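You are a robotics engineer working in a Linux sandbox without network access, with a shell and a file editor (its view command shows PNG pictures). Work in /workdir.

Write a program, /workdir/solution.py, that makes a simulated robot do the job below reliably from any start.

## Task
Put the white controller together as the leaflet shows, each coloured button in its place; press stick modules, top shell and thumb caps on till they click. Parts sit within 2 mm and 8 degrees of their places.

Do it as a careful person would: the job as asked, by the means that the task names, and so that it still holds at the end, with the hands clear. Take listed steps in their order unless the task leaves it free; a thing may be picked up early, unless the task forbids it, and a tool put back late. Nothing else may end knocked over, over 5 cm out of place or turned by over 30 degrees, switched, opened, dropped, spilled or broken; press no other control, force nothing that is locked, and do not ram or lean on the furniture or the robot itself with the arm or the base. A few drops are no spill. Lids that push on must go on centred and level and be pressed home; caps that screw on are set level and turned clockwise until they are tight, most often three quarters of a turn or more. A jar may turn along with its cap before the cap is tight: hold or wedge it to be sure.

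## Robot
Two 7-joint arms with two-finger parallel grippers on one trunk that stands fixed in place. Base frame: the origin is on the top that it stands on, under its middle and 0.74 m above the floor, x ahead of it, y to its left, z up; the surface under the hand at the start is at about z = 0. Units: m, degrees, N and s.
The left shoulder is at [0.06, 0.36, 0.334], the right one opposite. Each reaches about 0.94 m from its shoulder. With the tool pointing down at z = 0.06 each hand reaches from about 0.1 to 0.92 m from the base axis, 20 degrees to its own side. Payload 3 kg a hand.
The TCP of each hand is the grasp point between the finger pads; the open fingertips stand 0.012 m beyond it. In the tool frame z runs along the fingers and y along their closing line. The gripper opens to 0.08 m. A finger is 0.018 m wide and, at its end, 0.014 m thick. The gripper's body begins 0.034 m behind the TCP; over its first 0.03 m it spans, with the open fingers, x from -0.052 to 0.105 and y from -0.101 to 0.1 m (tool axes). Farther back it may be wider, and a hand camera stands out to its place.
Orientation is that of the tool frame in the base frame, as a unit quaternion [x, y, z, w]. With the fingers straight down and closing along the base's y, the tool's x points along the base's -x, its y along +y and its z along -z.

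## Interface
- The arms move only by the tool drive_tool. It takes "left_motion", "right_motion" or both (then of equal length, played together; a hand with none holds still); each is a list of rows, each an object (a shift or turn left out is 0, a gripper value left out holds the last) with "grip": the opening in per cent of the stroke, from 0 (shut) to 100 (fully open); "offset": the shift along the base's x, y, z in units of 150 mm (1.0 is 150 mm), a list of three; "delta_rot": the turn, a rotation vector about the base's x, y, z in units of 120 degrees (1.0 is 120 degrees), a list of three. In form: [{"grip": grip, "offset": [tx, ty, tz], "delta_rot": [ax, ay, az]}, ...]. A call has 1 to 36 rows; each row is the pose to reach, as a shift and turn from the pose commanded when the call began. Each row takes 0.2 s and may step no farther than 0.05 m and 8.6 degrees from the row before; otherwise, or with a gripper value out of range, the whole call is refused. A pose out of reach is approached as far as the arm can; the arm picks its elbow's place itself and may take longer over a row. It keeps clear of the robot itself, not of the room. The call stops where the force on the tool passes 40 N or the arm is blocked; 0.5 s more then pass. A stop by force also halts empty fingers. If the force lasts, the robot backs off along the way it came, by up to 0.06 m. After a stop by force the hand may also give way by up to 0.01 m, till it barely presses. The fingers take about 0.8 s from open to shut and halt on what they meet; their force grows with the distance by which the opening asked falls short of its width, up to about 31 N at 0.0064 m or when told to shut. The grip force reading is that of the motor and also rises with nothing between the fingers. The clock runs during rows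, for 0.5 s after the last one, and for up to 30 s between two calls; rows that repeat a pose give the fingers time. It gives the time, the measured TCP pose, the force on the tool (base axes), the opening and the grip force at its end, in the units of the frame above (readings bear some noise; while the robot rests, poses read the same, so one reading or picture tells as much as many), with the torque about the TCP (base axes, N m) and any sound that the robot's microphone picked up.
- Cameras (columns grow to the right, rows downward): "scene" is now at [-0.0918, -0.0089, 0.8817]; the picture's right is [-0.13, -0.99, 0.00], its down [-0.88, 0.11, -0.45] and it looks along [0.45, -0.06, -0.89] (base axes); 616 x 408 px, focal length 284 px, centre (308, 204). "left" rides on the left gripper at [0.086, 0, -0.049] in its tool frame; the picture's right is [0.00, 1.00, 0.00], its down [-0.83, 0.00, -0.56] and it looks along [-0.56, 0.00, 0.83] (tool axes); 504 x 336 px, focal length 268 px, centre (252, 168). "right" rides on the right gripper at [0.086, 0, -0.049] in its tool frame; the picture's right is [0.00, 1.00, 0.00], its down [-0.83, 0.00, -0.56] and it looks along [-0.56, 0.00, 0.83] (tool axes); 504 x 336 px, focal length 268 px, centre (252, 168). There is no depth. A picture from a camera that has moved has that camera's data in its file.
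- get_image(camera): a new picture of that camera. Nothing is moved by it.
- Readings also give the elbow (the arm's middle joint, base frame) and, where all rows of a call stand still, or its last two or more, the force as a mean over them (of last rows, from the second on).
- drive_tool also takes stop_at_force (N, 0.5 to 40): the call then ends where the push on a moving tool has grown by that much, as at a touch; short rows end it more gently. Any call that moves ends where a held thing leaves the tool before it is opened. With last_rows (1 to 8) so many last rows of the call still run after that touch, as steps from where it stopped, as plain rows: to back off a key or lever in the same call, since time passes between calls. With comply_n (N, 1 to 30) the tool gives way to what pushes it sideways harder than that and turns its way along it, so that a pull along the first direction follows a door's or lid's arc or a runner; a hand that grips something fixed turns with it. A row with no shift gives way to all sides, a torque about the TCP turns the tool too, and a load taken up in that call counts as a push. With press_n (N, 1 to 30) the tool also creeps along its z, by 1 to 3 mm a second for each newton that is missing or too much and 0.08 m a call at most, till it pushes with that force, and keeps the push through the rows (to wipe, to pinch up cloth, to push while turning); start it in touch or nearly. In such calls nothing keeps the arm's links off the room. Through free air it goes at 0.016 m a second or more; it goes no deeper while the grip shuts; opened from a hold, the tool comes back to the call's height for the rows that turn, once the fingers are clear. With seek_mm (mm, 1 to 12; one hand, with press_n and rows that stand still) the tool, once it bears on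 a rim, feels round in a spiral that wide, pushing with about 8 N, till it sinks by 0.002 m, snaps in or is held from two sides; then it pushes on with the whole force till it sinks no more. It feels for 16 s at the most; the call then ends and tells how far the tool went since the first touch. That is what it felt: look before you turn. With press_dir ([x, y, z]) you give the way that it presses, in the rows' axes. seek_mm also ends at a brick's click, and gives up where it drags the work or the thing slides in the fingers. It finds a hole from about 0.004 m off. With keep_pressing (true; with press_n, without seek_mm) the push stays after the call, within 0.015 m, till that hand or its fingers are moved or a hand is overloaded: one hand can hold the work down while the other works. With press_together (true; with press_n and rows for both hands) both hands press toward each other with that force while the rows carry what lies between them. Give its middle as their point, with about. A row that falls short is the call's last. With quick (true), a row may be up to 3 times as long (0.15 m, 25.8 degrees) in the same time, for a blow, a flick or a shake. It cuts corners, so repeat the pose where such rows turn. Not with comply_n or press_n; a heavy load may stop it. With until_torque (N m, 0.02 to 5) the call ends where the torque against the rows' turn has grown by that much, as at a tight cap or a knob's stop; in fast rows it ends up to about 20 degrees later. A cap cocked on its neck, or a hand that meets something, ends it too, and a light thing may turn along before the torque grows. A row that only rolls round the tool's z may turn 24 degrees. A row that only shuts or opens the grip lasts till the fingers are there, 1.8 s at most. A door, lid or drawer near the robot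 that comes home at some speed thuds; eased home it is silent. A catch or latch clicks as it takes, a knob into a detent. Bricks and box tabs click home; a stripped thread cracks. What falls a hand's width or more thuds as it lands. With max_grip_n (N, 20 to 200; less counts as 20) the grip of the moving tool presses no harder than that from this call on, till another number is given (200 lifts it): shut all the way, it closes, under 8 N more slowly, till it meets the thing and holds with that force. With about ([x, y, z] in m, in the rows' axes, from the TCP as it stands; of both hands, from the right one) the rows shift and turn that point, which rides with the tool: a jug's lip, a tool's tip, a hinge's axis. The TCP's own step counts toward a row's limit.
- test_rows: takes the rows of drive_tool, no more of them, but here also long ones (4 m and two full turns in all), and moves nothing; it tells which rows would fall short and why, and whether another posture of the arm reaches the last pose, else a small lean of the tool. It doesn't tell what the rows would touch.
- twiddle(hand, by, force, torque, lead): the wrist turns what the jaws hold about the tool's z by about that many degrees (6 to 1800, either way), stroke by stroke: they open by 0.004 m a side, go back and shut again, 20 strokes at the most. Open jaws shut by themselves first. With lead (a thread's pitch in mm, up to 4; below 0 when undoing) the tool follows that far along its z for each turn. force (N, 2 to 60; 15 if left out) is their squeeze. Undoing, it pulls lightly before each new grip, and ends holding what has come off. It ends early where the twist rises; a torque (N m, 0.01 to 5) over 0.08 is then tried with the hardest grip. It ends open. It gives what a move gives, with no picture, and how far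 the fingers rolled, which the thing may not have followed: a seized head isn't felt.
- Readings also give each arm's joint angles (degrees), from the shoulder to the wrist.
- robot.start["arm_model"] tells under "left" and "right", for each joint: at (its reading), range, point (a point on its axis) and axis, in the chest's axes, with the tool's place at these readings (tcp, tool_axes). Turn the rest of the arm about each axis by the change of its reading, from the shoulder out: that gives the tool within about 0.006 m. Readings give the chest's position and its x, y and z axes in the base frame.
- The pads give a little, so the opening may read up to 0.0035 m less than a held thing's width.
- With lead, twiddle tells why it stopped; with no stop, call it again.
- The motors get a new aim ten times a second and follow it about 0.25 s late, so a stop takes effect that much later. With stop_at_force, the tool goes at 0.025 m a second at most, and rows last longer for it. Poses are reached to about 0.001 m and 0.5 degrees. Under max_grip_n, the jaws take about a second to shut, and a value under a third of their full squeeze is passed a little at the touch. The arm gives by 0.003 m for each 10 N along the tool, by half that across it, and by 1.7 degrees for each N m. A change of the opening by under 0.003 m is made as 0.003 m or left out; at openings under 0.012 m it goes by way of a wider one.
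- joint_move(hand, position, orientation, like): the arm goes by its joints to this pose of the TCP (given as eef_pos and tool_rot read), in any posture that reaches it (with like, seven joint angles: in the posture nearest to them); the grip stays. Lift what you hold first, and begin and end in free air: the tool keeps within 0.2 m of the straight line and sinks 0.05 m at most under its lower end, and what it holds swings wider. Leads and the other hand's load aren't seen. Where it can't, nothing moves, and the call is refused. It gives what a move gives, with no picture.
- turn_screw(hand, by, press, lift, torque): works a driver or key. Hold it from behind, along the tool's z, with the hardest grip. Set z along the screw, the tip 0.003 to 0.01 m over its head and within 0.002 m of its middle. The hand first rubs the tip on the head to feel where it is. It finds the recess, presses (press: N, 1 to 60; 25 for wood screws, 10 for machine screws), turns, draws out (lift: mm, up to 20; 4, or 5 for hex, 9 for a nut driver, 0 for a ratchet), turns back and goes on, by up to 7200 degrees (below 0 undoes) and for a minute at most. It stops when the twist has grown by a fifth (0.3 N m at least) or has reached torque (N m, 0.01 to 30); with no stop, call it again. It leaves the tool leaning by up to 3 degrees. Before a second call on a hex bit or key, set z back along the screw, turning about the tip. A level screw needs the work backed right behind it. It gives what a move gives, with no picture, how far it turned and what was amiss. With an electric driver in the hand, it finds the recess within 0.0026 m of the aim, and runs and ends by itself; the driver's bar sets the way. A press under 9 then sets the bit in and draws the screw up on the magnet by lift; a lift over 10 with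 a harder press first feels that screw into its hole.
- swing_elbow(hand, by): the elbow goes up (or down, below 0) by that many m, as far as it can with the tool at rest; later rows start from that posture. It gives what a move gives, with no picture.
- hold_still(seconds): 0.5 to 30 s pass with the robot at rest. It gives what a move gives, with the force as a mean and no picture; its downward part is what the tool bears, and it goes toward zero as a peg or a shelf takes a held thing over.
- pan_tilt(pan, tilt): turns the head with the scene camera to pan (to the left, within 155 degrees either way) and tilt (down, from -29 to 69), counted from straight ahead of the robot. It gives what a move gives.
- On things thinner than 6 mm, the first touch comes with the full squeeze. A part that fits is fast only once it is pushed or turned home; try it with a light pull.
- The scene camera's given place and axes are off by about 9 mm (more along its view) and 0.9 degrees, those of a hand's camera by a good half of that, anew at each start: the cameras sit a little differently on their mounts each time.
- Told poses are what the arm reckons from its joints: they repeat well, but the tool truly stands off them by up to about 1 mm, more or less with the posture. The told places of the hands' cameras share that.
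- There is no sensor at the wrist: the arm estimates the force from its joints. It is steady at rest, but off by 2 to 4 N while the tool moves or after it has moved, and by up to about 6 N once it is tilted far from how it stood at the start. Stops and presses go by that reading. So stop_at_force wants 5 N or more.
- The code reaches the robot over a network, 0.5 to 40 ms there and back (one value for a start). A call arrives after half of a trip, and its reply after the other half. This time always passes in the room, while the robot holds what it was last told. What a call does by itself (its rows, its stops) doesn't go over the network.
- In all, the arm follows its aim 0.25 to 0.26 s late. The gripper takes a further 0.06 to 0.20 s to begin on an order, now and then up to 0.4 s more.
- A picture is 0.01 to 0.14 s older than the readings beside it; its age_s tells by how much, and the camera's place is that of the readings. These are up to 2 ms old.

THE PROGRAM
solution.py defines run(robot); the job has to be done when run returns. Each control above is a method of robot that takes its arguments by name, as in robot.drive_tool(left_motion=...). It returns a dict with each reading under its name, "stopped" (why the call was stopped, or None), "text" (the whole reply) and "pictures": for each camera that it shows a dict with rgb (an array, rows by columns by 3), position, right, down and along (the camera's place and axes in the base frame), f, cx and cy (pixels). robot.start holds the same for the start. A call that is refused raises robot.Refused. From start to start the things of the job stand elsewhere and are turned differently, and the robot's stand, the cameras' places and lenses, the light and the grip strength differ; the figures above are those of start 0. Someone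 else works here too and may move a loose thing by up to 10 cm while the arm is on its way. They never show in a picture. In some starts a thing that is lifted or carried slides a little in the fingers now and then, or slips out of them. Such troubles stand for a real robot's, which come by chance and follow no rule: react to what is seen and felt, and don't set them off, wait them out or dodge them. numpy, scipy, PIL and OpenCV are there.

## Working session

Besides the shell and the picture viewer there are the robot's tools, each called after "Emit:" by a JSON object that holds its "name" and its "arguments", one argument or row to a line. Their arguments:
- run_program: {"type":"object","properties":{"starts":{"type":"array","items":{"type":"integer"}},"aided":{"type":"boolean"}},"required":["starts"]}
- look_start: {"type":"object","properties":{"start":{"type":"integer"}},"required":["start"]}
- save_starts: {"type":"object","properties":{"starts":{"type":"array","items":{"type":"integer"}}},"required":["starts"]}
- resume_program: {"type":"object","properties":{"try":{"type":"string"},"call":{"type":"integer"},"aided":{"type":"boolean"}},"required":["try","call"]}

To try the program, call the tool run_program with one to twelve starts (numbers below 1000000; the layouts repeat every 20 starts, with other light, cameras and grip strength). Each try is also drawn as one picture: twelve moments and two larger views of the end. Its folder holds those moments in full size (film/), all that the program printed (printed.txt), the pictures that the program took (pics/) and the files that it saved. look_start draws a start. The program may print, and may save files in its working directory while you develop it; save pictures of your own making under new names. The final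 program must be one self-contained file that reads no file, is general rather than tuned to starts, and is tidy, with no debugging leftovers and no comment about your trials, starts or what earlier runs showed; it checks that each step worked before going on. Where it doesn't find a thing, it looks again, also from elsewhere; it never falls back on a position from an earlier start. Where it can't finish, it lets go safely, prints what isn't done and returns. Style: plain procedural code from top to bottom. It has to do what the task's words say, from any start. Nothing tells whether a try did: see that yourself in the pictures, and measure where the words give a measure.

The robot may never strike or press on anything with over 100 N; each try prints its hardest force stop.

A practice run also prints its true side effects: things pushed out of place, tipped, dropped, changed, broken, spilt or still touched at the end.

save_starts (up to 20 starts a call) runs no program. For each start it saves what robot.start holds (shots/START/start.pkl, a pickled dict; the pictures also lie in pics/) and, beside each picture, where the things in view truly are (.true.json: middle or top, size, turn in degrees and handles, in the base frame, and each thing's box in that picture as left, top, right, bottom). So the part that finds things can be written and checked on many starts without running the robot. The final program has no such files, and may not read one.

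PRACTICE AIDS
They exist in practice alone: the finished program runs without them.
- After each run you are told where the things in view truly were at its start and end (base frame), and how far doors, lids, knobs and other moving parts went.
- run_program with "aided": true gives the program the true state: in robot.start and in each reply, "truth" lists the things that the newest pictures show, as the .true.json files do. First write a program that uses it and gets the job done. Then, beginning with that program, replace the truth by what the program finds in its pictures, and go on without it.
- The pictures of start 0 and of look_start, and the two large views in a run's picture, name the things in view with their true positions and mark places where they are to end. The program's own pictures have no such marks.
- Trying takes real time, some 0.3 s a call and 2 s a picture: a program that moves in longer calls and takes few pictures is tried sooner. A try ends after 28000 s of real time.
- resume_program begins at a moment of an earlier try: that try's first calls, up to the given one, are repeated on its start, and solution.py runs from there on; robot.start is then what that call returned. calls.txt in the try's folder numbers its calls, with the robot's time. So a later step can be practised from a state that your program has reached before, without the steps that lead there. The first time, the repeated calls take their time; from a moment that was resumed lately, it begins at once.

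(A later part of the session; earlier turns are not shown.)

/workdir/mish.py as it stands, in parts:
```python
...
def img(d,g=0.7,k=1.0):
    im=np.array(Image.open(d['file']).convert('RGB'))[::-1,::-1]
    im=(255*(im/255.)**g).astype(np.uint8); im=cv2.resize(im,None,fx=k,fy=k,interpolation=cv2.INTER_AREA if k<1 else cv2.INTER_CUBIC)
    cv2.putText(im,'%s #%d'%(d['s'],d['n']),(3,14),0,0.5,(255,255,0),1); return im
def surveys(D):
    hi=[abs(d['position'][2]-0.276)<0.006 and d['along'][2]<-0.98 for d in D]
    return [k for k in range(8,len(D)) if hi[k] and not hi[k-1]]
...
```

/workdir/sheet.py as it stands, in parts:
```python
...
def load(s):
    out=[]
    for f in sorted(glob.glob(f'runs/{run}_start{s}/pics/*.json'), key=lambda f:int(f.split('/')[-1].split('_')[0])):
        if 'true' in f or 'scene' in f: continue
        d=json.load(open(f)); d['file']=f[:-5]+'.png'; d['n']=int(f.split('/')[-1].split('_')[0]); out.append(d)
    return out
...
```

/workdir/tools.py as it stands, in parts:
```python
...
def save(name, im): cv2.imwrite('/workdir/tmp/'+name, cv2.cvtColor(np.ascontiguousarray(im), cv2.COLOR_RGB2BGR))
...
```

Emit:
{"name": "run_program", "arguments": {
  "starts": [130,131,132,133,134,135,136,137,138,139]
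}}

```text
start 130: the program ran to its end; ended at 1252 s after 752 calls; force stops 0; side effects: none; picture: runs/041_start130/film.png
truly, at the start (base frame, m): rumble motor middle [0.47, -0.041, 0.019], turned 1.0 degrees; rumble motor middle [0.498, 0.015, 0.01], turned 88.0 degrees; controller battery middle [0.409, -0.15, 0.011], turned -118.0 degrees; controller board middle [0.262, 0.212, 0.011], turned 78.0 degrees; button pad middle [0.449, -0.279, 0.003], turned -110.0 degrees; yellow button middle [0.46, 0.078, 0.016], turned -139.0 degrees; purple button middle [0.468, 0.208, 0.016], turned -37.0 degrees; direction pad middle [0.374, -0.324, 0.009], turned 89.0 degrees; top shell middle [0.398, 0.21, 0.016], turned -90.0 degrees; seal tester power switch middle [0.855, -0.156, 0.198], turned to -12.0 degrees (shut -12.0, open 12.0); seal tester lid middle [0.95, -0.291, 0.282], turned to -0.0 degrees (shut 0.0, open 100.0); controller leaflet middle [0.621, 0.038, 0.133], turned -91.0 degrees; seal tester middle [0.95, -0.296, 0.197], turned -180.0 degrees; work tray middle [0.345, 0.03, 0.008], turned -90.0 degrees; lower shell middle [0.316, 0.03, 0.017], turned -90.0 degrees; phone middle [0.95, 0.0, 0.145], turned 87.0 degrees
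truly, at the end (base frame, m): controller board middle [0.338, 0.03, 0.022], turned -90.0 degrees; teal button middle [0.342, 0.0, 0.033], turned -129.0 degrees; direction pad middle [0.342, 0.072, 0.032], turned 180.0 degrees; stick module middle [0.325, 0.045, 0.034], turned 180.0 degrees; stick module middle [0.325, 0.015, 0.034], turned 90.0 degrees; top shell middle [0.315, 0.03, 0.029], turned -90.0 degrees; thumb cap middle [0.325, 0.045, 0.046], turned -66.0 degrees; thumb cap middle [0.325, 0.015, 0.046], turned 53.0 degrees; seal tester lid middle [0.95, -0.291, 0.282], turned to -0.0 degrees (shut 0.0, open 100.0); seal tester middle [0.95, -0.296, 0.197], turned -180.0 degrees
truly, parts that move: seal tester power switch turns from -12 (shut) to 12 (open) degrees: -12 at the start, -12 to -12 on the way, -12 at the end; seal tester lid turns from 0 (shut) to 100 (open) degrees: -0 at the start, -0 to -0 on the way, -0 at the end

start 131: the program ran to its end; ended at 966 s after 591 calls; force stops 2, the hardest at 40 N; side effects: none; picture: runs/041_start131/film.png
truly, at the start (base frame, m): controller battery middle [0.395, -0.043, 0.011], turned 16.0 degrees; controller board middle [0.225, 0.2, 0.011], turned 59.0 degrees; button pad middle [0.158, -0.276, 0.003], turned -96.0 degrees; direction pad middle [0.384, -0.312, 0.009], turned 110.0 degrees; top shell middle [0.381, 0.205, 0.016], turned -84.0 degrees; controller leaflet middle [0.569, 0.035, 0.133], turned -89.0 degrees; seal tester lid middle [0.9, -0.291, 0.282], turned to -0.0 degrees (shut 0.0, open 100.0); seal tester middle [0.9, -0.296, 0.197], turned -180.0 degrees; phone middle [0.9, 0.0, 0.145], turned 87.0 degrees
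truly, at the end (base frame, m): controller board middle [0.288, 0.03, 0.022], turned -90.0 degrees; button pad middle [0.291, -0.012, 0.026], turned -90.0 degrees; teal button middle [0.292, 0.0, 0.033], turned 59.0 degrees; direction pad middle [0.292, 0.072, 0.032], turned 90.0 degrees; stick module middle [0.275, 0.015, 0.034], turned 0.0 degrees; stick module middle [0.275, 0.045, 0.034], turned -1.0 degrees; top shell middle [0.265, 0.029, 0.029], turned -89.0 degrees; thumb cap middle [0.275, 0.045, 0.046], turned -97.0 degrees; thumb cap middle [0.275, 0.015, 0.046], turned -78.0 degrees; seal tester lid middle [0.9, -0.291, 0.282], turned to -0.0 degrees (shut 0.0, open 100.0); seal tester middle [0.9, -0.296, 0.197], turned -180.0 degrees
truly, parts that move: seal tester lid turns from 0 (shut) to 100 (open) degrees: -0 at the start, -0 to -0 on the way, -0 at the end

start 132: the program ran to its end; ended at 876 s after 538 calls; force stops 0; side effects: none; picture: runs/041_start132/film.png
truly, at the start (base frame, m): controller battery middle [0.373, -0.162, 0.011], turned -90.0 degrees; controller board middle [0.273, 0.16, 0.011], turned -90.0 degrees; button pad middle [0.28, -0.364, 0.003], turned -76.0 degrees; direction pad middle [0.399, -0.324, 0.009], turned 150.0 degrees; top shell middle [0.38, 0.173, 0.016], turned 82.0 degrees; seal tester power switch middle [0.855, -0.206, 0.198], turned to -12.0 degrees (shut -12.0, open 12.0); controller leaflet middle [0.61, -0.02, 0.133], turned -90.0 degrees; seal tester lid middle [0.95, -0.341, 0.282], turned to -0.0 degrees (shut 0.0, open 100.0); seal tester middle [0.95, -0.346, 0.197], turned -180.0 degrees; phone middle [0.95, -0.05, 0.145], turned 87.0 degrees; work tray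 middle [0.345, -0.02, 0.008], turned -90.0 degrees
truly, at the end (base frame, m): controller board middle [0.339, -0.021, 0.022], turned -89.0 degrees; teal button middle [0.342, -0.051, 0.033], turned -34.0 degrees; direction pad middle [0.342, 0.02, 0.032], turned -179.0 degrees; stick module middle [0.325, -0.007, 0.034], turned 91.0 degrees; stick module middle [0.326, -0.037, 0.034], turned -90.0 degrees; top shell middle [0.316, -0.021, 0.029], turned -90.0 degrees; thumb cap middle [0.325, -0.007, 0.046], turned -93.0 degrees; thumb cap middle [0.326, -0.037, 0.046], turned -76.0 degrees; seal tester lid middle [0.95, -0.341, 0.282], turned to -0.0 degrees (shut 0.0, open 100.0); seal tester middle [0.95, -0.346, 0.197], turned -180.0 degrees; controller leaflet middle [0.61, -0.02, 0.133], turned -90.0 degrees
truly, parts that move: seal tester power switch turns from -12 (shut) to 12 (open) degrees: -12 at the start, -12 to -12 on the way, -12 at the end; seal tester lid turns from 0 (shut) to 100 (open) degrees: -0 at the start, -0 to -0 on the way, -0 at the end

start 133: the program ran to its end; ended at 880 s after 544 calls; force stops 0; side effects: none; picture: runs/041_start133/film.png
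truly, at the start (base frame, m): controller battery middle [0.373, -0.112, 0.011], turned -90.0 degrees; controller board middle [0.255, 0.217, 0.011], turned -171.0 degrees; button pad middle [0.471, -0.231, 0.01], turned -79.0 degrees; direction pad middle [0.343, -0.211, 0.016], turned 86.0 degrees; top shell middle [0.398, 0.21, 0.016], turned -90.0 degrees; controller leaflet middle [0.621, 0.034, 0.133], turned -90.0 degrees; seal tester power switch middle [0.855, -0.156, 0.198], turned to -12.0 degrees (shut -12.0, open 12.0); seal tester lid middle [0.95, -0.291, 0.282], turned to -0.0 degrees (shut 0.0, open 100.0); seal tester middle [0.95, -0.296, 0.197], turned -180.0 degrees; work tray middle [0.345, 0.03, 0.008], turned -90.0 degrees; lower shell middle [0.316, 0.03, 0.017], turned -90.0 degrees
truly, at the end (base frame, m): purple button middle [0.343, -0.025, 0.033], turned 141.0 degrees; teal button middle [0.342, 0.0, 0.033], turned -39.0 degrees; direction pad middle [0.343, 0.071, 0.032], turned 90.0 degrees; stick module middle [0.326, 0.045, 0.034], turned -90.0 degrees; stick module middle [0.326, 0.015, 0.034], turned 90.0 degrees; top shell middle [0.316, 0.029, 0.029], turned -90.0 degrees; thumb cap middle [0.326, 0.045, 0.046], turned -92.0 degrees; thumb cap middle [0.326, 0.015, 0.046], turned -76.0 degrees; seal tester lid middle [0.95, -0.291, 0.282], turned to -0.0 degrees (shut 0.0, open 100.0); seal tester middle [0.95, -0.296, 0.197], turned -180.0 degrees
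truly, parts that move: seal tester power switch turns from -12 (shut) to 12 (open) degrees: -12 at the start, -12 to -12 on the way, -12 at the end; seal tester lid turns from 0 (shut) to 100 (open) degrees: -0 at the start, -0 to -0 on the way, -0 at the end

start 134: the program ran to its end; ended at 734 s after 461 calls; force stops 1, the hardest at 40 N; side effects: none; picture: runs/041_start134/film.png
truly, at the start (base frame, m): controller battery middle [0.402, -0.041, 0.011], turned -107.0 degrees; controller board middle [0.273, 0.21, 0.011], turned -90.0 degrees; button pad middle [0.373, -0.195, 0.01], turned -90.0 degrees; orange button middle [0.486, -0.046, 0.009], turned -50.0 degrees; teal button middle [0.469, 0.094, 0.016], turned 95.0 degrees; direction pad middle [0.396, -0.294, 0.009], turned 32.0 degrees; top shell middle [0.398, 0.21, 0.016], turned -90.0 degrees; seal tester power switch middle [0.855, -0.156, 0.198], turned to -12.0 degrees (shut -12.0, open 12.0); controller leaflet middle [0.608, 0.003, 0.133], turned -90.0 degrees; seal tester middle [0.95, -0.296, 0.197], turned -180.0 degrees; work tray middle [0.345, 0.03, 0.008], turned -90.0 degrees; phone middle [0.95, 0.0, 0.145], turned 87.0 degrees; lower shell middle [0.316, 0.03, 0.017], turned -90.0 degrees
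truly, at the end (base frame, m): controller board middle [0.339, 0.03, 0.022], turned -90.0 degrees; teal button middle [0.343, 0.001, 0.033], turned 81.0 degrees; direction pad middle [0.343, 0.072, 0.032], turned 0.0 degrees; stick module middle [0.326, 0.045, 0.034], turned -90.0 degrees; stick module middle [0.326, 0.015, 0.034], turned -91.0 degrees; top shell middle [0.316, 0.029, 0.029], turned -90.0 degrees; thumb cap middle [0.326, 0.045, 0.046], turned -172.0 degrees; thumb cap middle [0.326, 0.015, 0.046], turned -76.0 degrees; seal tester lid middle [0.95, -0.291, 0.282], turned to -0.0 degrees (shut 0.0, open 100.0); seal tester middle [0.95, -0.296, 0.197], turned -180.0 degrees; controller leaflet middle [0.608, 0.003, 0.133], turned -90.0 degrees
truly, parts that move: seal tester power switch turns from -12 (shut) to 12 (open) degrees: -12 at the start, -12 to -12 on the way, -12 at the end; seal tester lid turns from 0 (shut) to 100 (open) degrees: -0 at the start, -0 to -0 on the way, -0 at the end

start 135: the program ran to its end; ended at 945 s after 548 calls; force stops 0; side effects: none; picture: runs/041_start135/film.png
truly, at the start (base frame, m): rumble motor middle [0.395, 0.025, 0.019], turned 106.0 degrees; rumble motor middle [0.441, -0.096, 0.019], turned 33.0 degrees; controller battery middle [0.423, 0.082, 0.011], turned -136.0 degrees; controller board middle [0.296, 0.232, 0.011], turned -81.0 degrees; button pad middle [0.236, -0.208, 0.01], turned 77.0 degrees; orange button middle [0.484, 0.015, 0.005], turned -92.0 degrees; direction pad middle [0.437, -0.3, 0.009], turned 66.0 degrees; stick module middle [0.328, -0.087, 0.015], turned 63.0 degrees; stick module middle [0.313, -0.15, 0.018], turned -90.0 degrees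; top shell middle [0.398, 0.21, 0.016], turned -90.0 degrees; controller leaflet middle [0.614, 0.026, 0.133], turned -90.0 degrees; work tray middle [0.345, 0.03, 0.008], turned -90.0 degrees; lower shell middle [0.316, 0.03, 0.017], turned -90.0 degrees; seal tester lid middle [0.95, -0.291, 0.282], turned to -0.0 degrees (shut 0.0, open 100.0); seal tester middle [0.95, -0.296, 0.197], turned -180.0 degrees
truly, at the end (base frame, m): controller board middle [0.339, 0.03, 0.022], turned -90.0 degrees; button pad middle [0.343, -0.012, 0.026], turned 90.0 degrees; teal button middle [0.343, 0.0, 0.033], turned -146.0 degrees; direction pad middle [0.343, 0.072, 0.032], turned 90.0 degrees; stick module middle [0.326, 0.015, 0.034], turned 90.0 degrees; stick module middle [0.326, 0.045, 0.034], turned -90.0 degrees; top shell middle [0.316, 0.029, 0.029], turned -90.0 degrees; thumb cap middle [0.326, 0.045, 0.046], turned -92.0 degrees; thumb cap middle [0.326, 0.015, 0.046], turned -66.0 degrees; seal tester lid middle [0.95, -0.291, 0.282], turned to -0.0 degrees (shut 0.0, open 100.0); seal tester middle [0.95, -0.296, 0.197], turned -180.0 degrees
truly, parts that move: seal tester lid turns from 0 (shut) to 100 (open) degrees: -0 at the start, -0 to -0 on the way, -0 at the end

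start 136: the program ran to its end; ended at 877 s after 523 calls; force stops 0; side effects: none; picture: runs/041_start136/film.png
truly, at the start (base frame, m): rumble motor middle [0.491, 0.096, 0.01], turned -89.0 degrees; rumble motor middle [0.394, 0.078, 0.019], turned -74.0 degrees; controller battery middle [0.444, -0.039, 0.011], turned 64.0 degrees; controller board middle [0.273, 0.21, 0.011], turned -90.0 degrees; button pad middle [0.477, -0.196, 0.01], turned -1.0 degrees; orange button middle [0.46, 0.045, 0.016], turned 22.0 degrees; direction pad middle [0.442, -0.309, 0.009], turned 57.0 degrees; top shell middle [0.398, 0.21, 0.016], turned -90.0 degrees; controller leaflet middle [0.618, 0.06, 0.133], turned -88.0 degrees; seal tester lid middle [0.95, -0.291, 0.282], turned to -0.0 degrees (shut 0.0, open 100.0); seal tester middle [0.95, -0.296, 0.197], turned -180.0 degrees; work tray middle [0.345, 0.03, 0.008], turned -90.0 degrees; lower shell middle [0.316, 0.03, 0.017], turned -90.0 degrees; phone middle [0.95, 0.0, 0.145], turned 87.0 degrees
truly, at the end (base frame, m): controller board middle [0.339, 0.03, 0.022], turned -90.0 degrees; teal button middle [0.343, 0.001, 0.033], turned 10.0 degrees; direction pad middle [0.343, 0.072, 0.032], turned 90.0 degrees; stick module middle [0.326, 0.045, 0.034], turned -91.0 degrees; stick module middle [0.326, 0.015, 0.034], turned 0.0 degrees; top shell middle [0.316, 0.03, 0.029], turned -90.0 degrees; thumb cap middle [0.326, 0.045, 0.046], turned -89.0 degrees; thumb cap middle [0.326, 0.015, 0.046], turned 91.0 degrees; seal tester lid middle [0.95, -0.291, 0.282], turned to -0.0 degrees (shut 0.0, open 100.0); seal tester middle [0.95, -0.296, 0.197], turned -180.0 degrees
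truly, parts that move: seal tester lid turns from 0 (shut) to 100 (open) degrees: -0 at the start, -0 to -0 on the way, -0 at the end

start 137: the program ran to its end; ended at 893 s after 537 calls; force stops 0; side effects: none; picture: runs/041_start137/film.png
truly, at the start (base frame, m): rumble motor middle [0.401, 0.096, 0.019], turned 156.0 degrees; rumble motor middle [0.471, -0.123, 0.019], turned 59.0 degrees; controller battery middle [0.406, -0.128, 0.011], turned 171.0 degrees; controller board middle [0.259, 0.192, 0.011], turned 23.0 degrees; button pad middle [0.348, -0.282, 0.003], turned 71.0 degrees; purple button middle [0.484, -0.045, 0.005], turned -89.0 degrees; orange button middle [0.443, 0.03, 0.016], turned -5.0 degrees; teal button middle [0.465, -0.018, 0.016], turned 174.0 degrees; direction pad middle [0.448, -0.219, 0.016], turned -13.0 degrees; stick module middle [0.313, -0.1, 0.018], turned -90.0 degrees; top shell middle [0.398, 0.21, 0.016], turned -90.0 degrees; controller leaflet middle [0.604, 0.023, 0.133], turned -88.0 degrees; seal tester lid middle [0.95, -0.291, 0.282], turned to -0.0 degrees (shut 0.0, open 100.0); seal tester middle [0.95, -0.296, 0.197], turned -180.0 degrees; work tray middle [0.345, 0.03, 0.008], turned -90.0 degrees; phone middle [0.95, 0.0, 0.145], turned 87.0 degrees
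truly, at the end (base frame, m): controller board middle [0.338, 0.029, 0.022], turned -90.0 degrees; teal button middle [0.342, -0.001, 0.033], turned 164.0 degrees; direction pad middle [0.342, 0.071, 0.032], turned 0.0 degrees; stick module middle [0.325, 0.044, 0.034], turned -90.0 degrees; stick module middle [0.325, 0.014, 0.034], turned -90.0 degrees; top shell middle [0.315, 0.029, 0.029], turned -90.0 degrees; thumb cap middle [0.325, 0.044, 0.046], turned -63.0 degrees; thumb cap middle [0.325, 0.014, 0.046], turned -75.0 degrees; seal tester lid middle [0.95, -0.291, 0.282], turned to -0.0 degrees (shut 0.0, open 100.0); seal tester middle [0.95, -0.296, 0.197], turned -180.0 degrees
truly, parts that move: seal tester lid turns from 0 (shut) to 100 (open) degrees: -0 at the start, -0 to -0 on the way, -0 at the end

start 138: the program ran to its end; ended at 1750 s after 951 calls; force stops 1, the hardest at 40 N; side effects: none; picture: runs/041_start138/film.png
truly, at the start (base frame, m): rumble motor middle [0.412, -0.118, 0.019], turned 38.0 degrees; rumble motor middle [0.436, 0.136, 0.012], turned 135.0 degrees; controller battery middle [0.334, -0.114, 0.011], turned 164.0 degrees; controller board middle [0.233, 0.214, 0.011], turned 109.0 degrees; button pad middle [0.397, -0.23, 0.01], turned -100.0 degrees; direction pad middle [0.276, -0.245, 0.015], turned 52.0 degrees; stick module middle [0.243, -0.093, 0.015], turned 50.0 degrees; top shell middle [0.348, 0.21, 0.016], turned -90.0 degrees; thumb cap middle [0.207, -0.15, 0.014], turned -90.0 degrees; seal tester power switch middle [0.805, -0.156, 0.198], turned to -12.0 degrees (shut -12.0, open 12.0); seal tester middle [0.9, -0.296, 0.197], turned -180.0 degrees; controller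 leaflet middle [0.56, 0.03, 0.133], turned -90.0 degrees; phone middle [0.9, 0.0, 0.145], turned 87.0 degrees
truly, at the end (base frame, m): controller board middle [0.287, 0.03, 0.022], turned -91.0 degrees; button pad middle [0.291, -0.012, 0.026], turned -92.0 degrees; teal button middle [0.291, 0.0, 0.033], turned 160.0 degrees; direction pad middle [0.291, 0.072, 0.032], turned 89.0 degrees; stick module middle [0.274, 0.015, 0.034], turned -89.0 degrees; stick module middle [0.274, 0.045, 0.034], turned -90.0 degrees; top shell middle [0.265, 0.03, 0.029], turned -91.0 degrees; thumb cap middle [0.274, 0.045, 0.046], turned -92.0 degrees; thumb cap middle [0.274, 0.015, 0.046], turned -61.0 degrees; seal tester lid middle [0.9, -0.291, 0.282], turned to -0.0 degrees (shut 0.0, open 100.0); seal tester middle [0.9, -0.296, 0.197], turned -180.0 degrees
truly, parts that move: seal tester power switch turns from -12 (shut) to 12 (open) degrees: -12 at the start, -12 to -12 on the way, -12 at the end; seal tester lid turns from 0 (shut) to 100 (open) degrees: -0 at the start, -0 to -0 on the way, -0 at the end

start 139: the program ran to its end; ended at 1270 s after 744 calls; force stops 0; side effects: none; picture: runs/041_start139/film.png
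truly, at the start (base frame, m): rumble motor middle [0.416, -0.024, 0.019], turned -171.0 degrees; rumble motor middle [0.413, -0.129, 0.019], turned 99.0 degrees; controller battery middle [0.407, 0.097, 0.011], turned 164.0 degrees; controller board middle [0.209, 0.186, 0.011], turned -87.0 degrees; button pad middle [0.283, -0.28, 0.003], turned -17.0 degrees; direction pad middle [0.18, -0.196, 0.016], turned -102.0 degrees; stick module middle [0.242, -0.144, 0.015], turned -78.0 degrees; top shell middle [0.348, 0.21, 0.016], turned -90.0 degrees; thumb cap middle [0.207, -0.1, 0.014], turned -90.0 degrees; seal tester power switch middle [0.805, -0.156, 0.198], turned to -12.0 degrees (shut -12.0, open 12.0); seal tester test button middle [0.85, -0.157, 0.198], slid to -0.0 (shut 0.0, open 0.003); controller leaflet middle [0.567, 0.013, 0.133], turned -90.0 degrees; seal tester middle [0.9, -0.296, 0.197], turned -180.0 degrees; phone middle [0.9, 0.0, 0.145], turned 87.0 degrees; brush top drawer middle [0.93, -0.115, -0.014], slid to 0.0 (shut 0.0, open 0.38)
truly, at the end (base frame, m): controller board middle [0.289, 0.029, 0.022], turned -90.0 degrees; teal button middle [0.293, 0.0, 0.033], turned 180.0 degrees; direction pad middle [0.292, 0.071, 0.032], turned 0.0 degrees; stick module middle [0.276, 0.014, 0.034], turned 90.0 degrees; stick module middle [0.275, 0.044, 0.034], turned 0.0 degrees; top shell middle [0.266, 0.029, 0.029], turned -90.0 degrees; thumb cap middle [0.275, 0.044, 0.046], turned -90.0 degrees; thumb cap middle [0.276, 0.014, 0.046], turned -82.0 degrees; seal tester lid middle [0.9, -0.291, 0.282], turned to -0.0 degrees (shut 0.0, open 100.0); seal tester middle [0.9, -0.296, 0.197], turned -180.0 degrees; controller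 leaflet middle [0.567, 0.013, 0.133], turned -90.0 degrees
truly, parts that move: seal tester power switch turns from -12 (shut) to 12 (open) degrees: -12 at the start, -12 to -12 on the way, -12 at the end; seal tester test button slides from 0 (shut) to 3 (open) mm: -0 at the start, -0 to -0 on the way, -0 at the end; brush top drawer slides from 0 (shut) to 380 (open) mm: 0 at the start, 0 to 0 on the way, 0 at the end; seal tester lid turns from 0 (shut) to 100 (open) degrees: -0 at the start, -0 to -0 on the way, -0 at the end
```

```bash
cd /workdir; cat runs/041_start13?/printed.txt | head; python sheet.py 041 130 131:30:288 132:-21 133 134 && cp tmp/sheet.png tmp/sheet_a.png && python sheet.py 041 135 136 137 138:30:288 139:30:289 && cp tmp/sheet.png tmp/sheet_b.png; cat > t53.py <<'EOF'
from mish import *
rows=[]
run=sys.argv[1]
for s in map(int,sys.argv[2:]):
    D=load(run,s); print(s,[D[k]['n'] for k in surveys(D)])
    for k in surveys(D): rows.append(np.hstack([img(d,k=0.55) for d in D[k-4:k]+[D[k+6]]]))
for j in range(0,len(rows),7): Image.fromarray(np.vstack(rows[j:j+7])).save(f'tmp/mish{j//7}.png')
print(len(rows))
EOF
python t53.py 041 $(seq 130 139)
```

```text
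130 [276, 414, 555, 730]
131 [398]
132 []
133 []
134 []
135 [495]
136 []
137 []
138 [288, 567, 656, 798, 830]
139 [434, 741]
13
```

View /workdir/tmp/sheet_a.png

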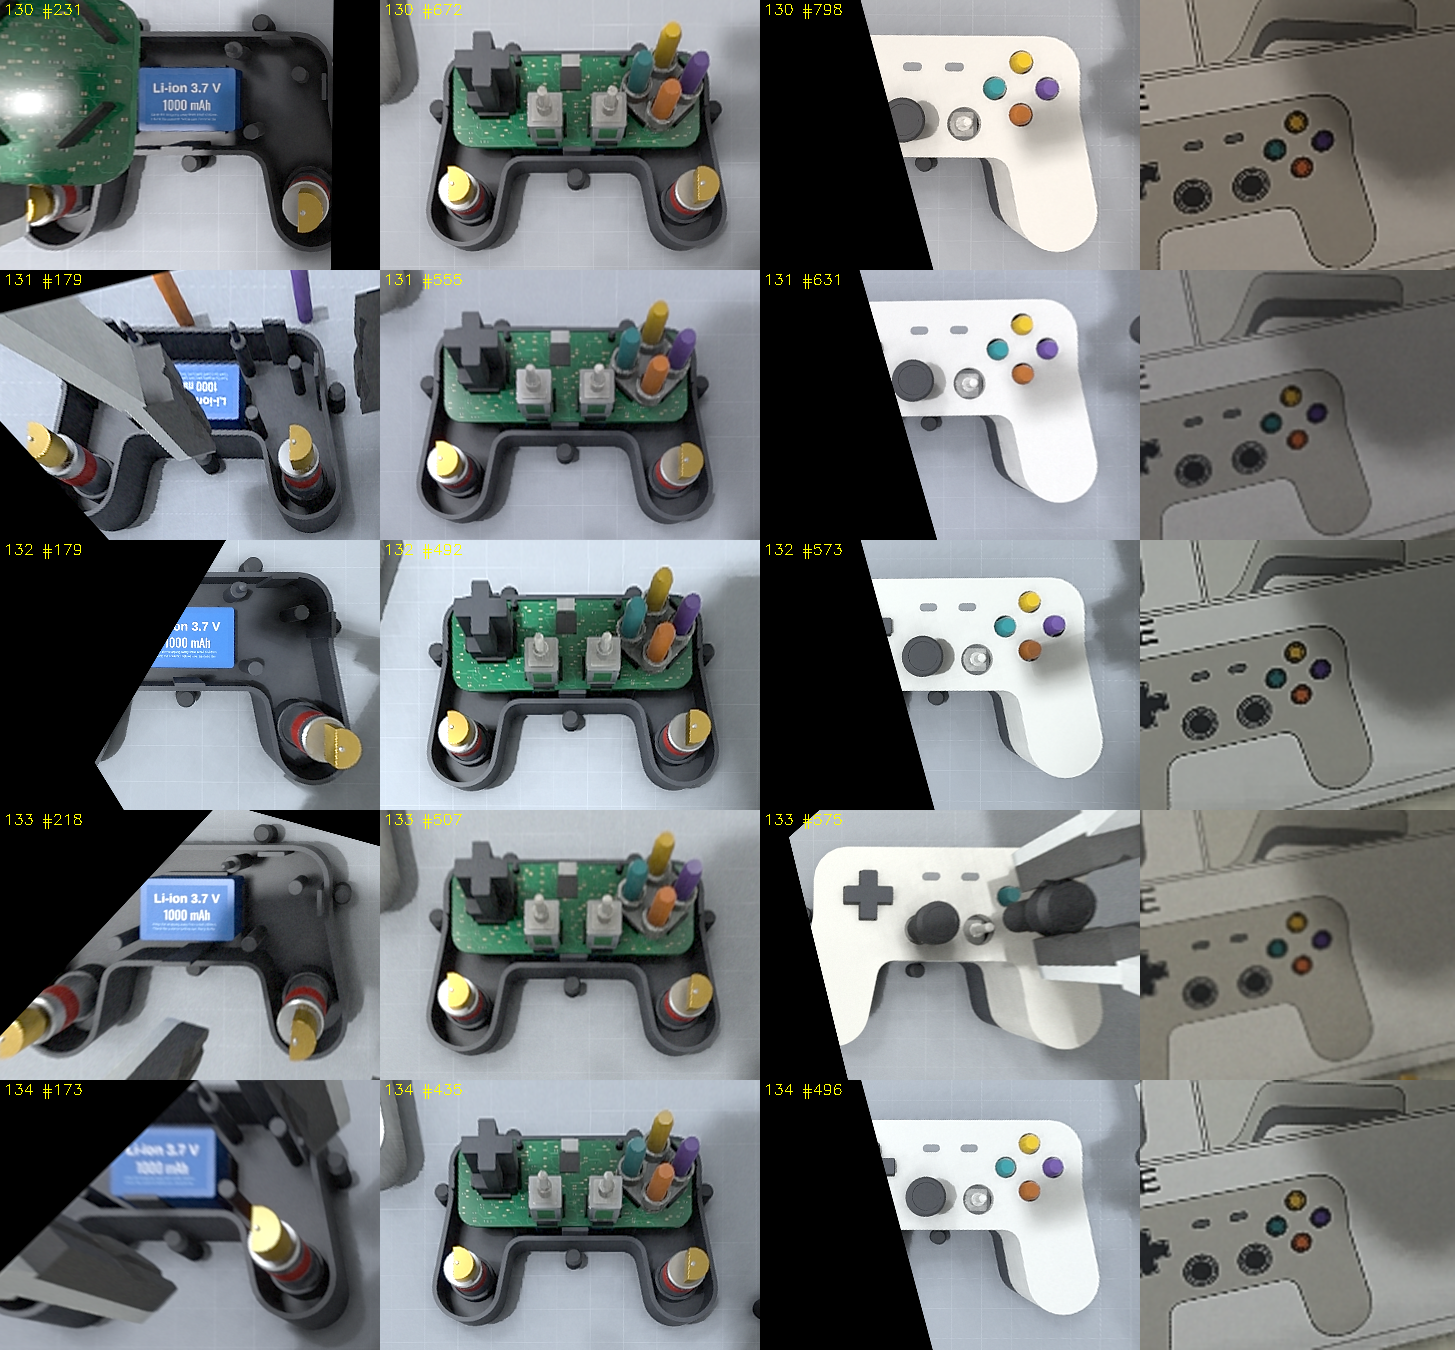

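View /workdir/tmp/sheet_b.png

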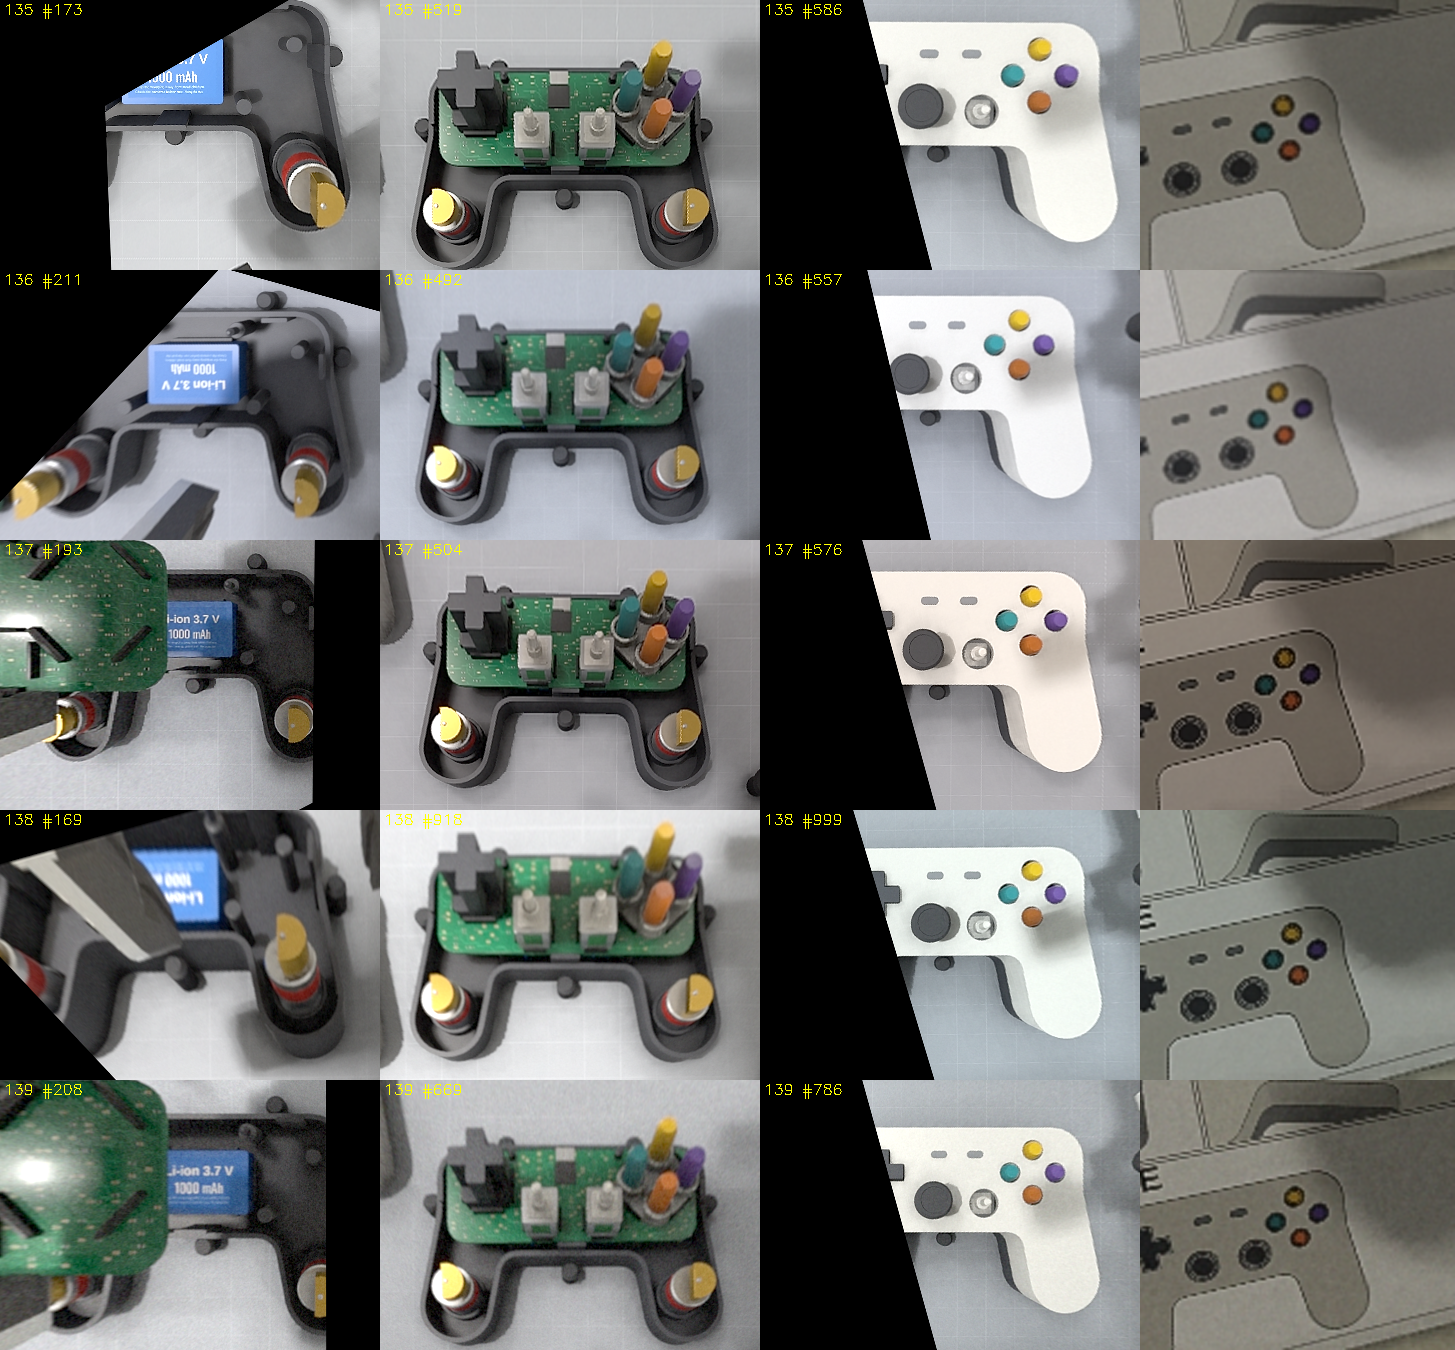

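```bash
cd /workdir && cmp solution.py tmp/solution_final_041.py && echo same && ls tmp/mish* && wc -l solution.py && ls -d */ | head -50
```

```text
same
tmp/mish0.png
tmp/mish1.png
tmp/mish2.png
tmp/mish3.png
tmp/mish4.png
1926 solution.py
exp/
pics/
runs/
shots/
src/
start0/
tmp/
```

View /workdir/tmp/mish0.png

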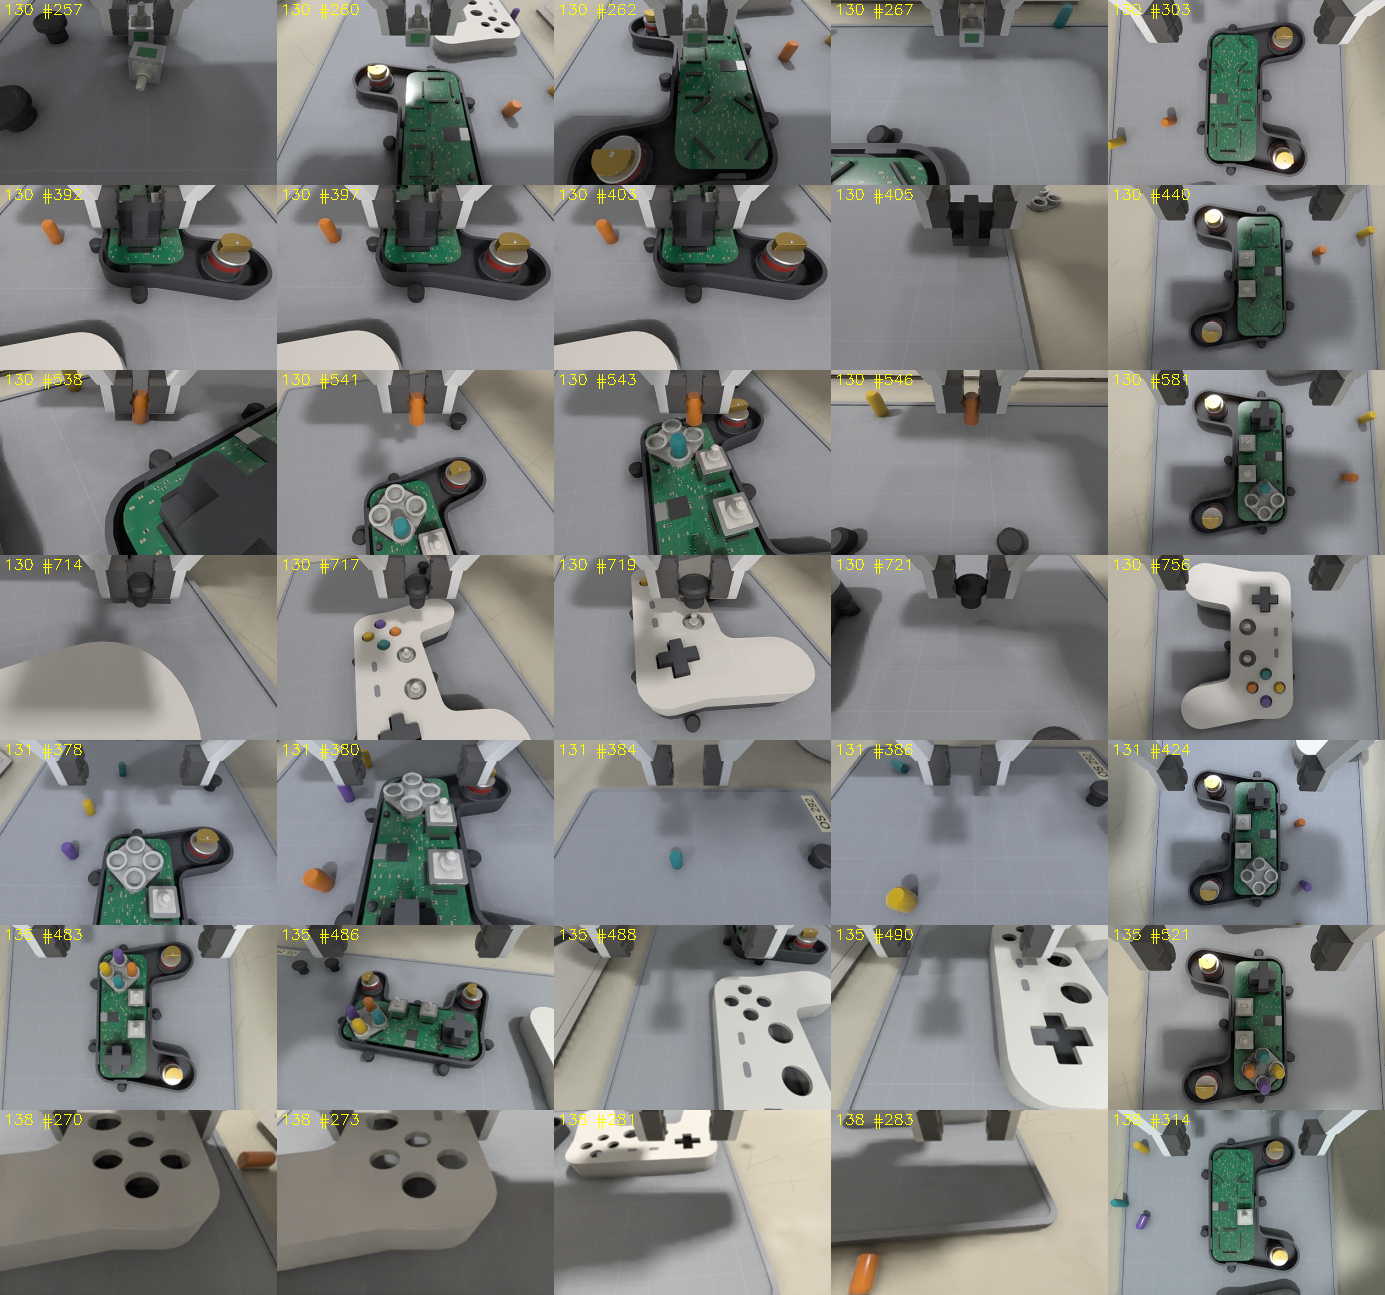

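View /workdir/tmp/mish1.png

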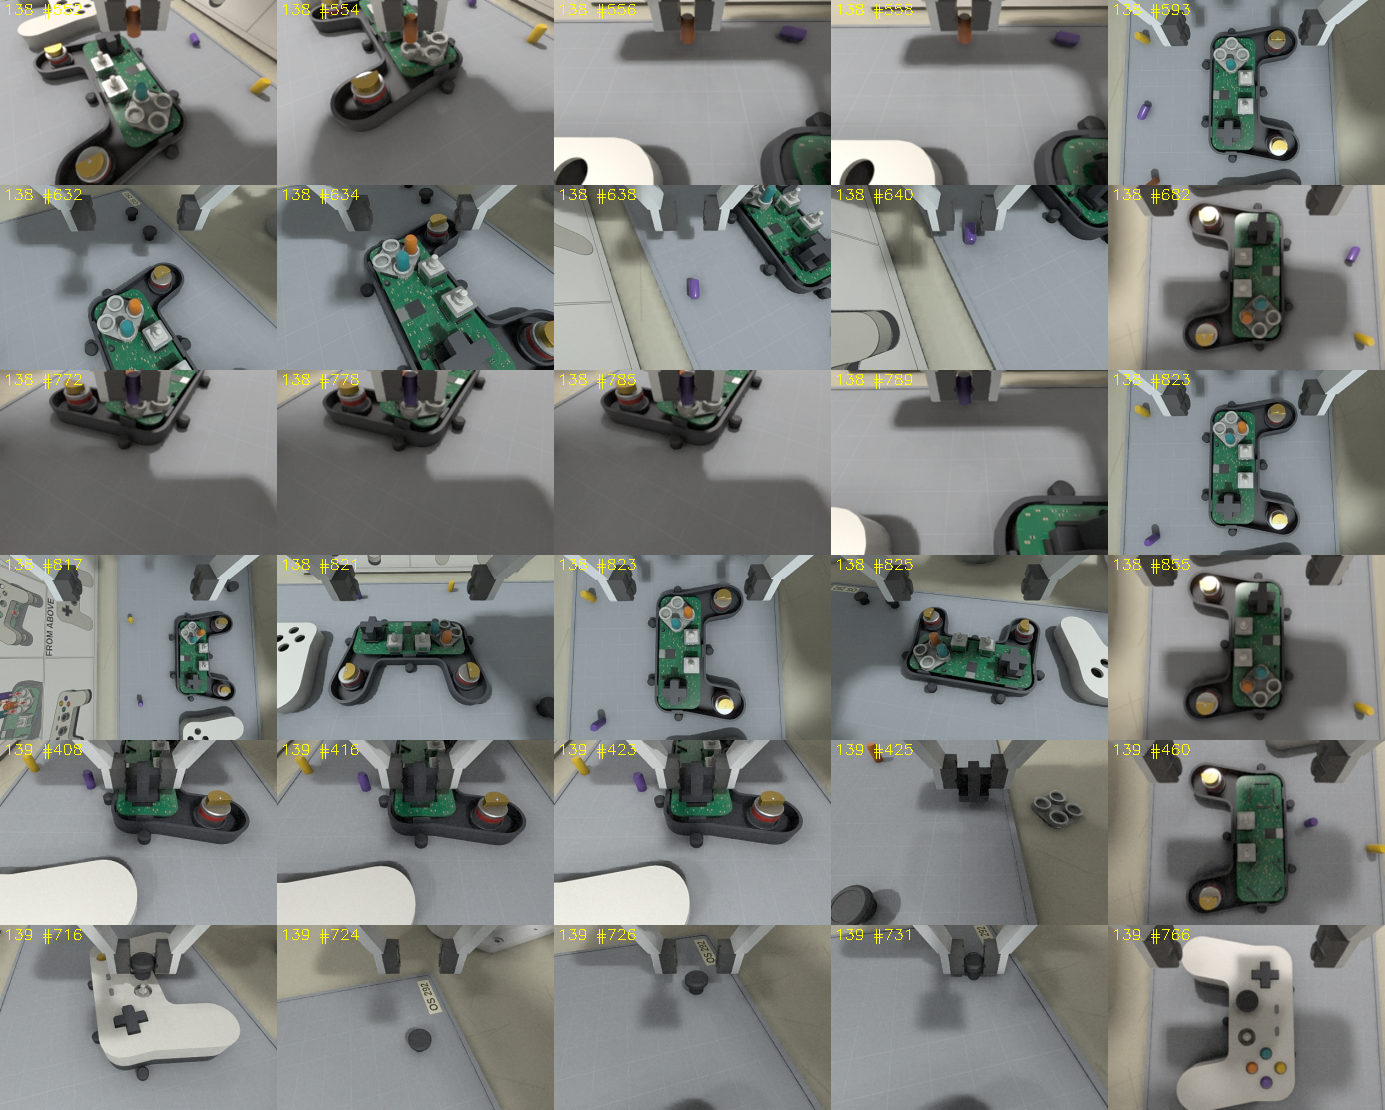

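```bash
cd /workdir && ls runs | tail -12; ls runs/*041* | head -40; cat t53.py; cat sheet.py
```

```text
040_start128
040_start129
041_start130
041_start131
041_start132
041_start133
041_start134
041_start135
041_start136
041_start137
041_start138
041_start139
runs/041_start130:
calls.txt
film
film.png
pics
printed.txt
solution.py

runs/041_start131:
calls.txt
film
film.png
pics
printed.txt
solution.py

runs/041_start132:
calls.txt
film
film.png
pics
printed.txt
solution.py

runs/041_start133:
calls.txt
film
film.png
pics
printed.txt
solution.py

runs/041_start134:
calls.txt
film
film.png
pics
printed.txt
solution.py

from mish import *
rows=[]
run=sys.argv[1]
for s in map(int,sys.argv[2:]):
    D=load(run,s); print(s,[D[k]['n'] for k in surveys(D)])
    for k in surveys(D): rows.append(np.hstack([img(d,k=0.55) for d in D[k-4:k]+[D[k+6]]]))
for j in range(0,len(rows),7): Image.fromarray(np.vstack(rows[j:j+7])).save(f'tmp/mish{j//7}.png')
print(len(rows))
"""Rectified views of the assembly from a clean run: python sheet.py RUN start:y[:x] ..."""
import sys, glob, json, numpy as np, cv2
from PIL import Image
run=sys.argv[1]
def load(s):
    out=[]
    for f in sorted(glob.glob(f'runs/{run}_start{s}/pics/*.json'), key=lambda f:int(f.split('/')[-1].split('_')[0])):
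        if 'true' in f or 'scene' in f: continue
        d=json.load(open(f)); d['file']=f[:-5]+'.png'; d['n']=int(f.split('/')[-1].split('_')[0]); out.append(d)
    return out
def warp(d,c,z,k=2.0,g=0.7):
    u,v=np.meshgrid(np.arange(-95,95,1/k),np.arange(45,-90,-1/k))
    P=np.dstack([c[0]+v,c[1]-u,0*u+z])/1000-d['position']
    x,y,w=(P@np.array(d[a]) for a in ('right','down','along'))
    m=np.dstack([x/w*d['f']+d['cx']-.5,y/w*d['f']+d['cy']-.5]).astype(np.float32)
    im=np.array(Image.open(d['file']).convert('RGB')).astype(np.float32)
    o=cv2.remap(im,m,None,cv2.INTER_CUBIC).clip(0,255)
    o=(255*(o/max(np.percentile(o,99.5),1)).clip(0,1)**g).astype(np.uint8)
    cv2.putText(o,'%s #%d'%(s,d['n']),(3,14),0,0.5,(255,255,0),1); return o
def miss(d,t):
    r=np.array(t)/1000-d['position']; a=r@d['along']; return 1000*np.linalg.norm(r-a*np.array(d['along'])),1000*a
rows=[]
for a in sys.argv[2:]:
    s,*r=a.split(':'); c=(float(r[1]) if len(r)>1 else 339, float(r[0]) if r else 30)
    D=load(s)
    close=[d for d in D if miss(d,(c[0]-13,c[1],22))[0]<9 and abs(miss(d,(c[0]-13,c[1],22))[1]-160)<8]
    def blue(d):
        o=warp(d,c,17,1,1).astype(float)[38:58,78:112].reshape(-1,3); return np.mean((o[:,2]>1.5*o[:,0])&(o[:,2]>1.1*o[:,1]))
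    def green(d):
        o=warp(d,c,23,1,1).astype(float)[25:65,40:150].reshape(-1,3); return np.mean((o[:,1]>1.3*o[:,0])&(o[:,1]>1.05*o[:,2]))>0.12
    bat=[d for d in D if miss(d,(c[0]-13,c[1],22))[0]<90 and d['position'][2]<0.2 and blue(d)>0.5]
    near=[d for d in D if miss(d,(c[0]-13,c[1],22))[0]<70 and d['position'][2]<0.2]
    lf=[d for d in D if d['along'][0]>0.5 and d['n']<80]
    ims=[warp(bat[-1] if bat else D[0],c,17), warp([d for d in close if d['n']>90 and green(d)][-3],c,30), warp(near[-2],c,42)]
    l=np.array(Image.open((lf[-1] if lf else D[0])['file']).convert('RGB'))[::-1,::-1][108:228,182:322]
    ims.append(cv2.resize(l,(315,270),interpolation=cv2.INTER_CUBIC))
    rows.append(np.hstack(ims))
Image.fromarray(np.vstack(rows)).save('tmp/sheet.png')
```

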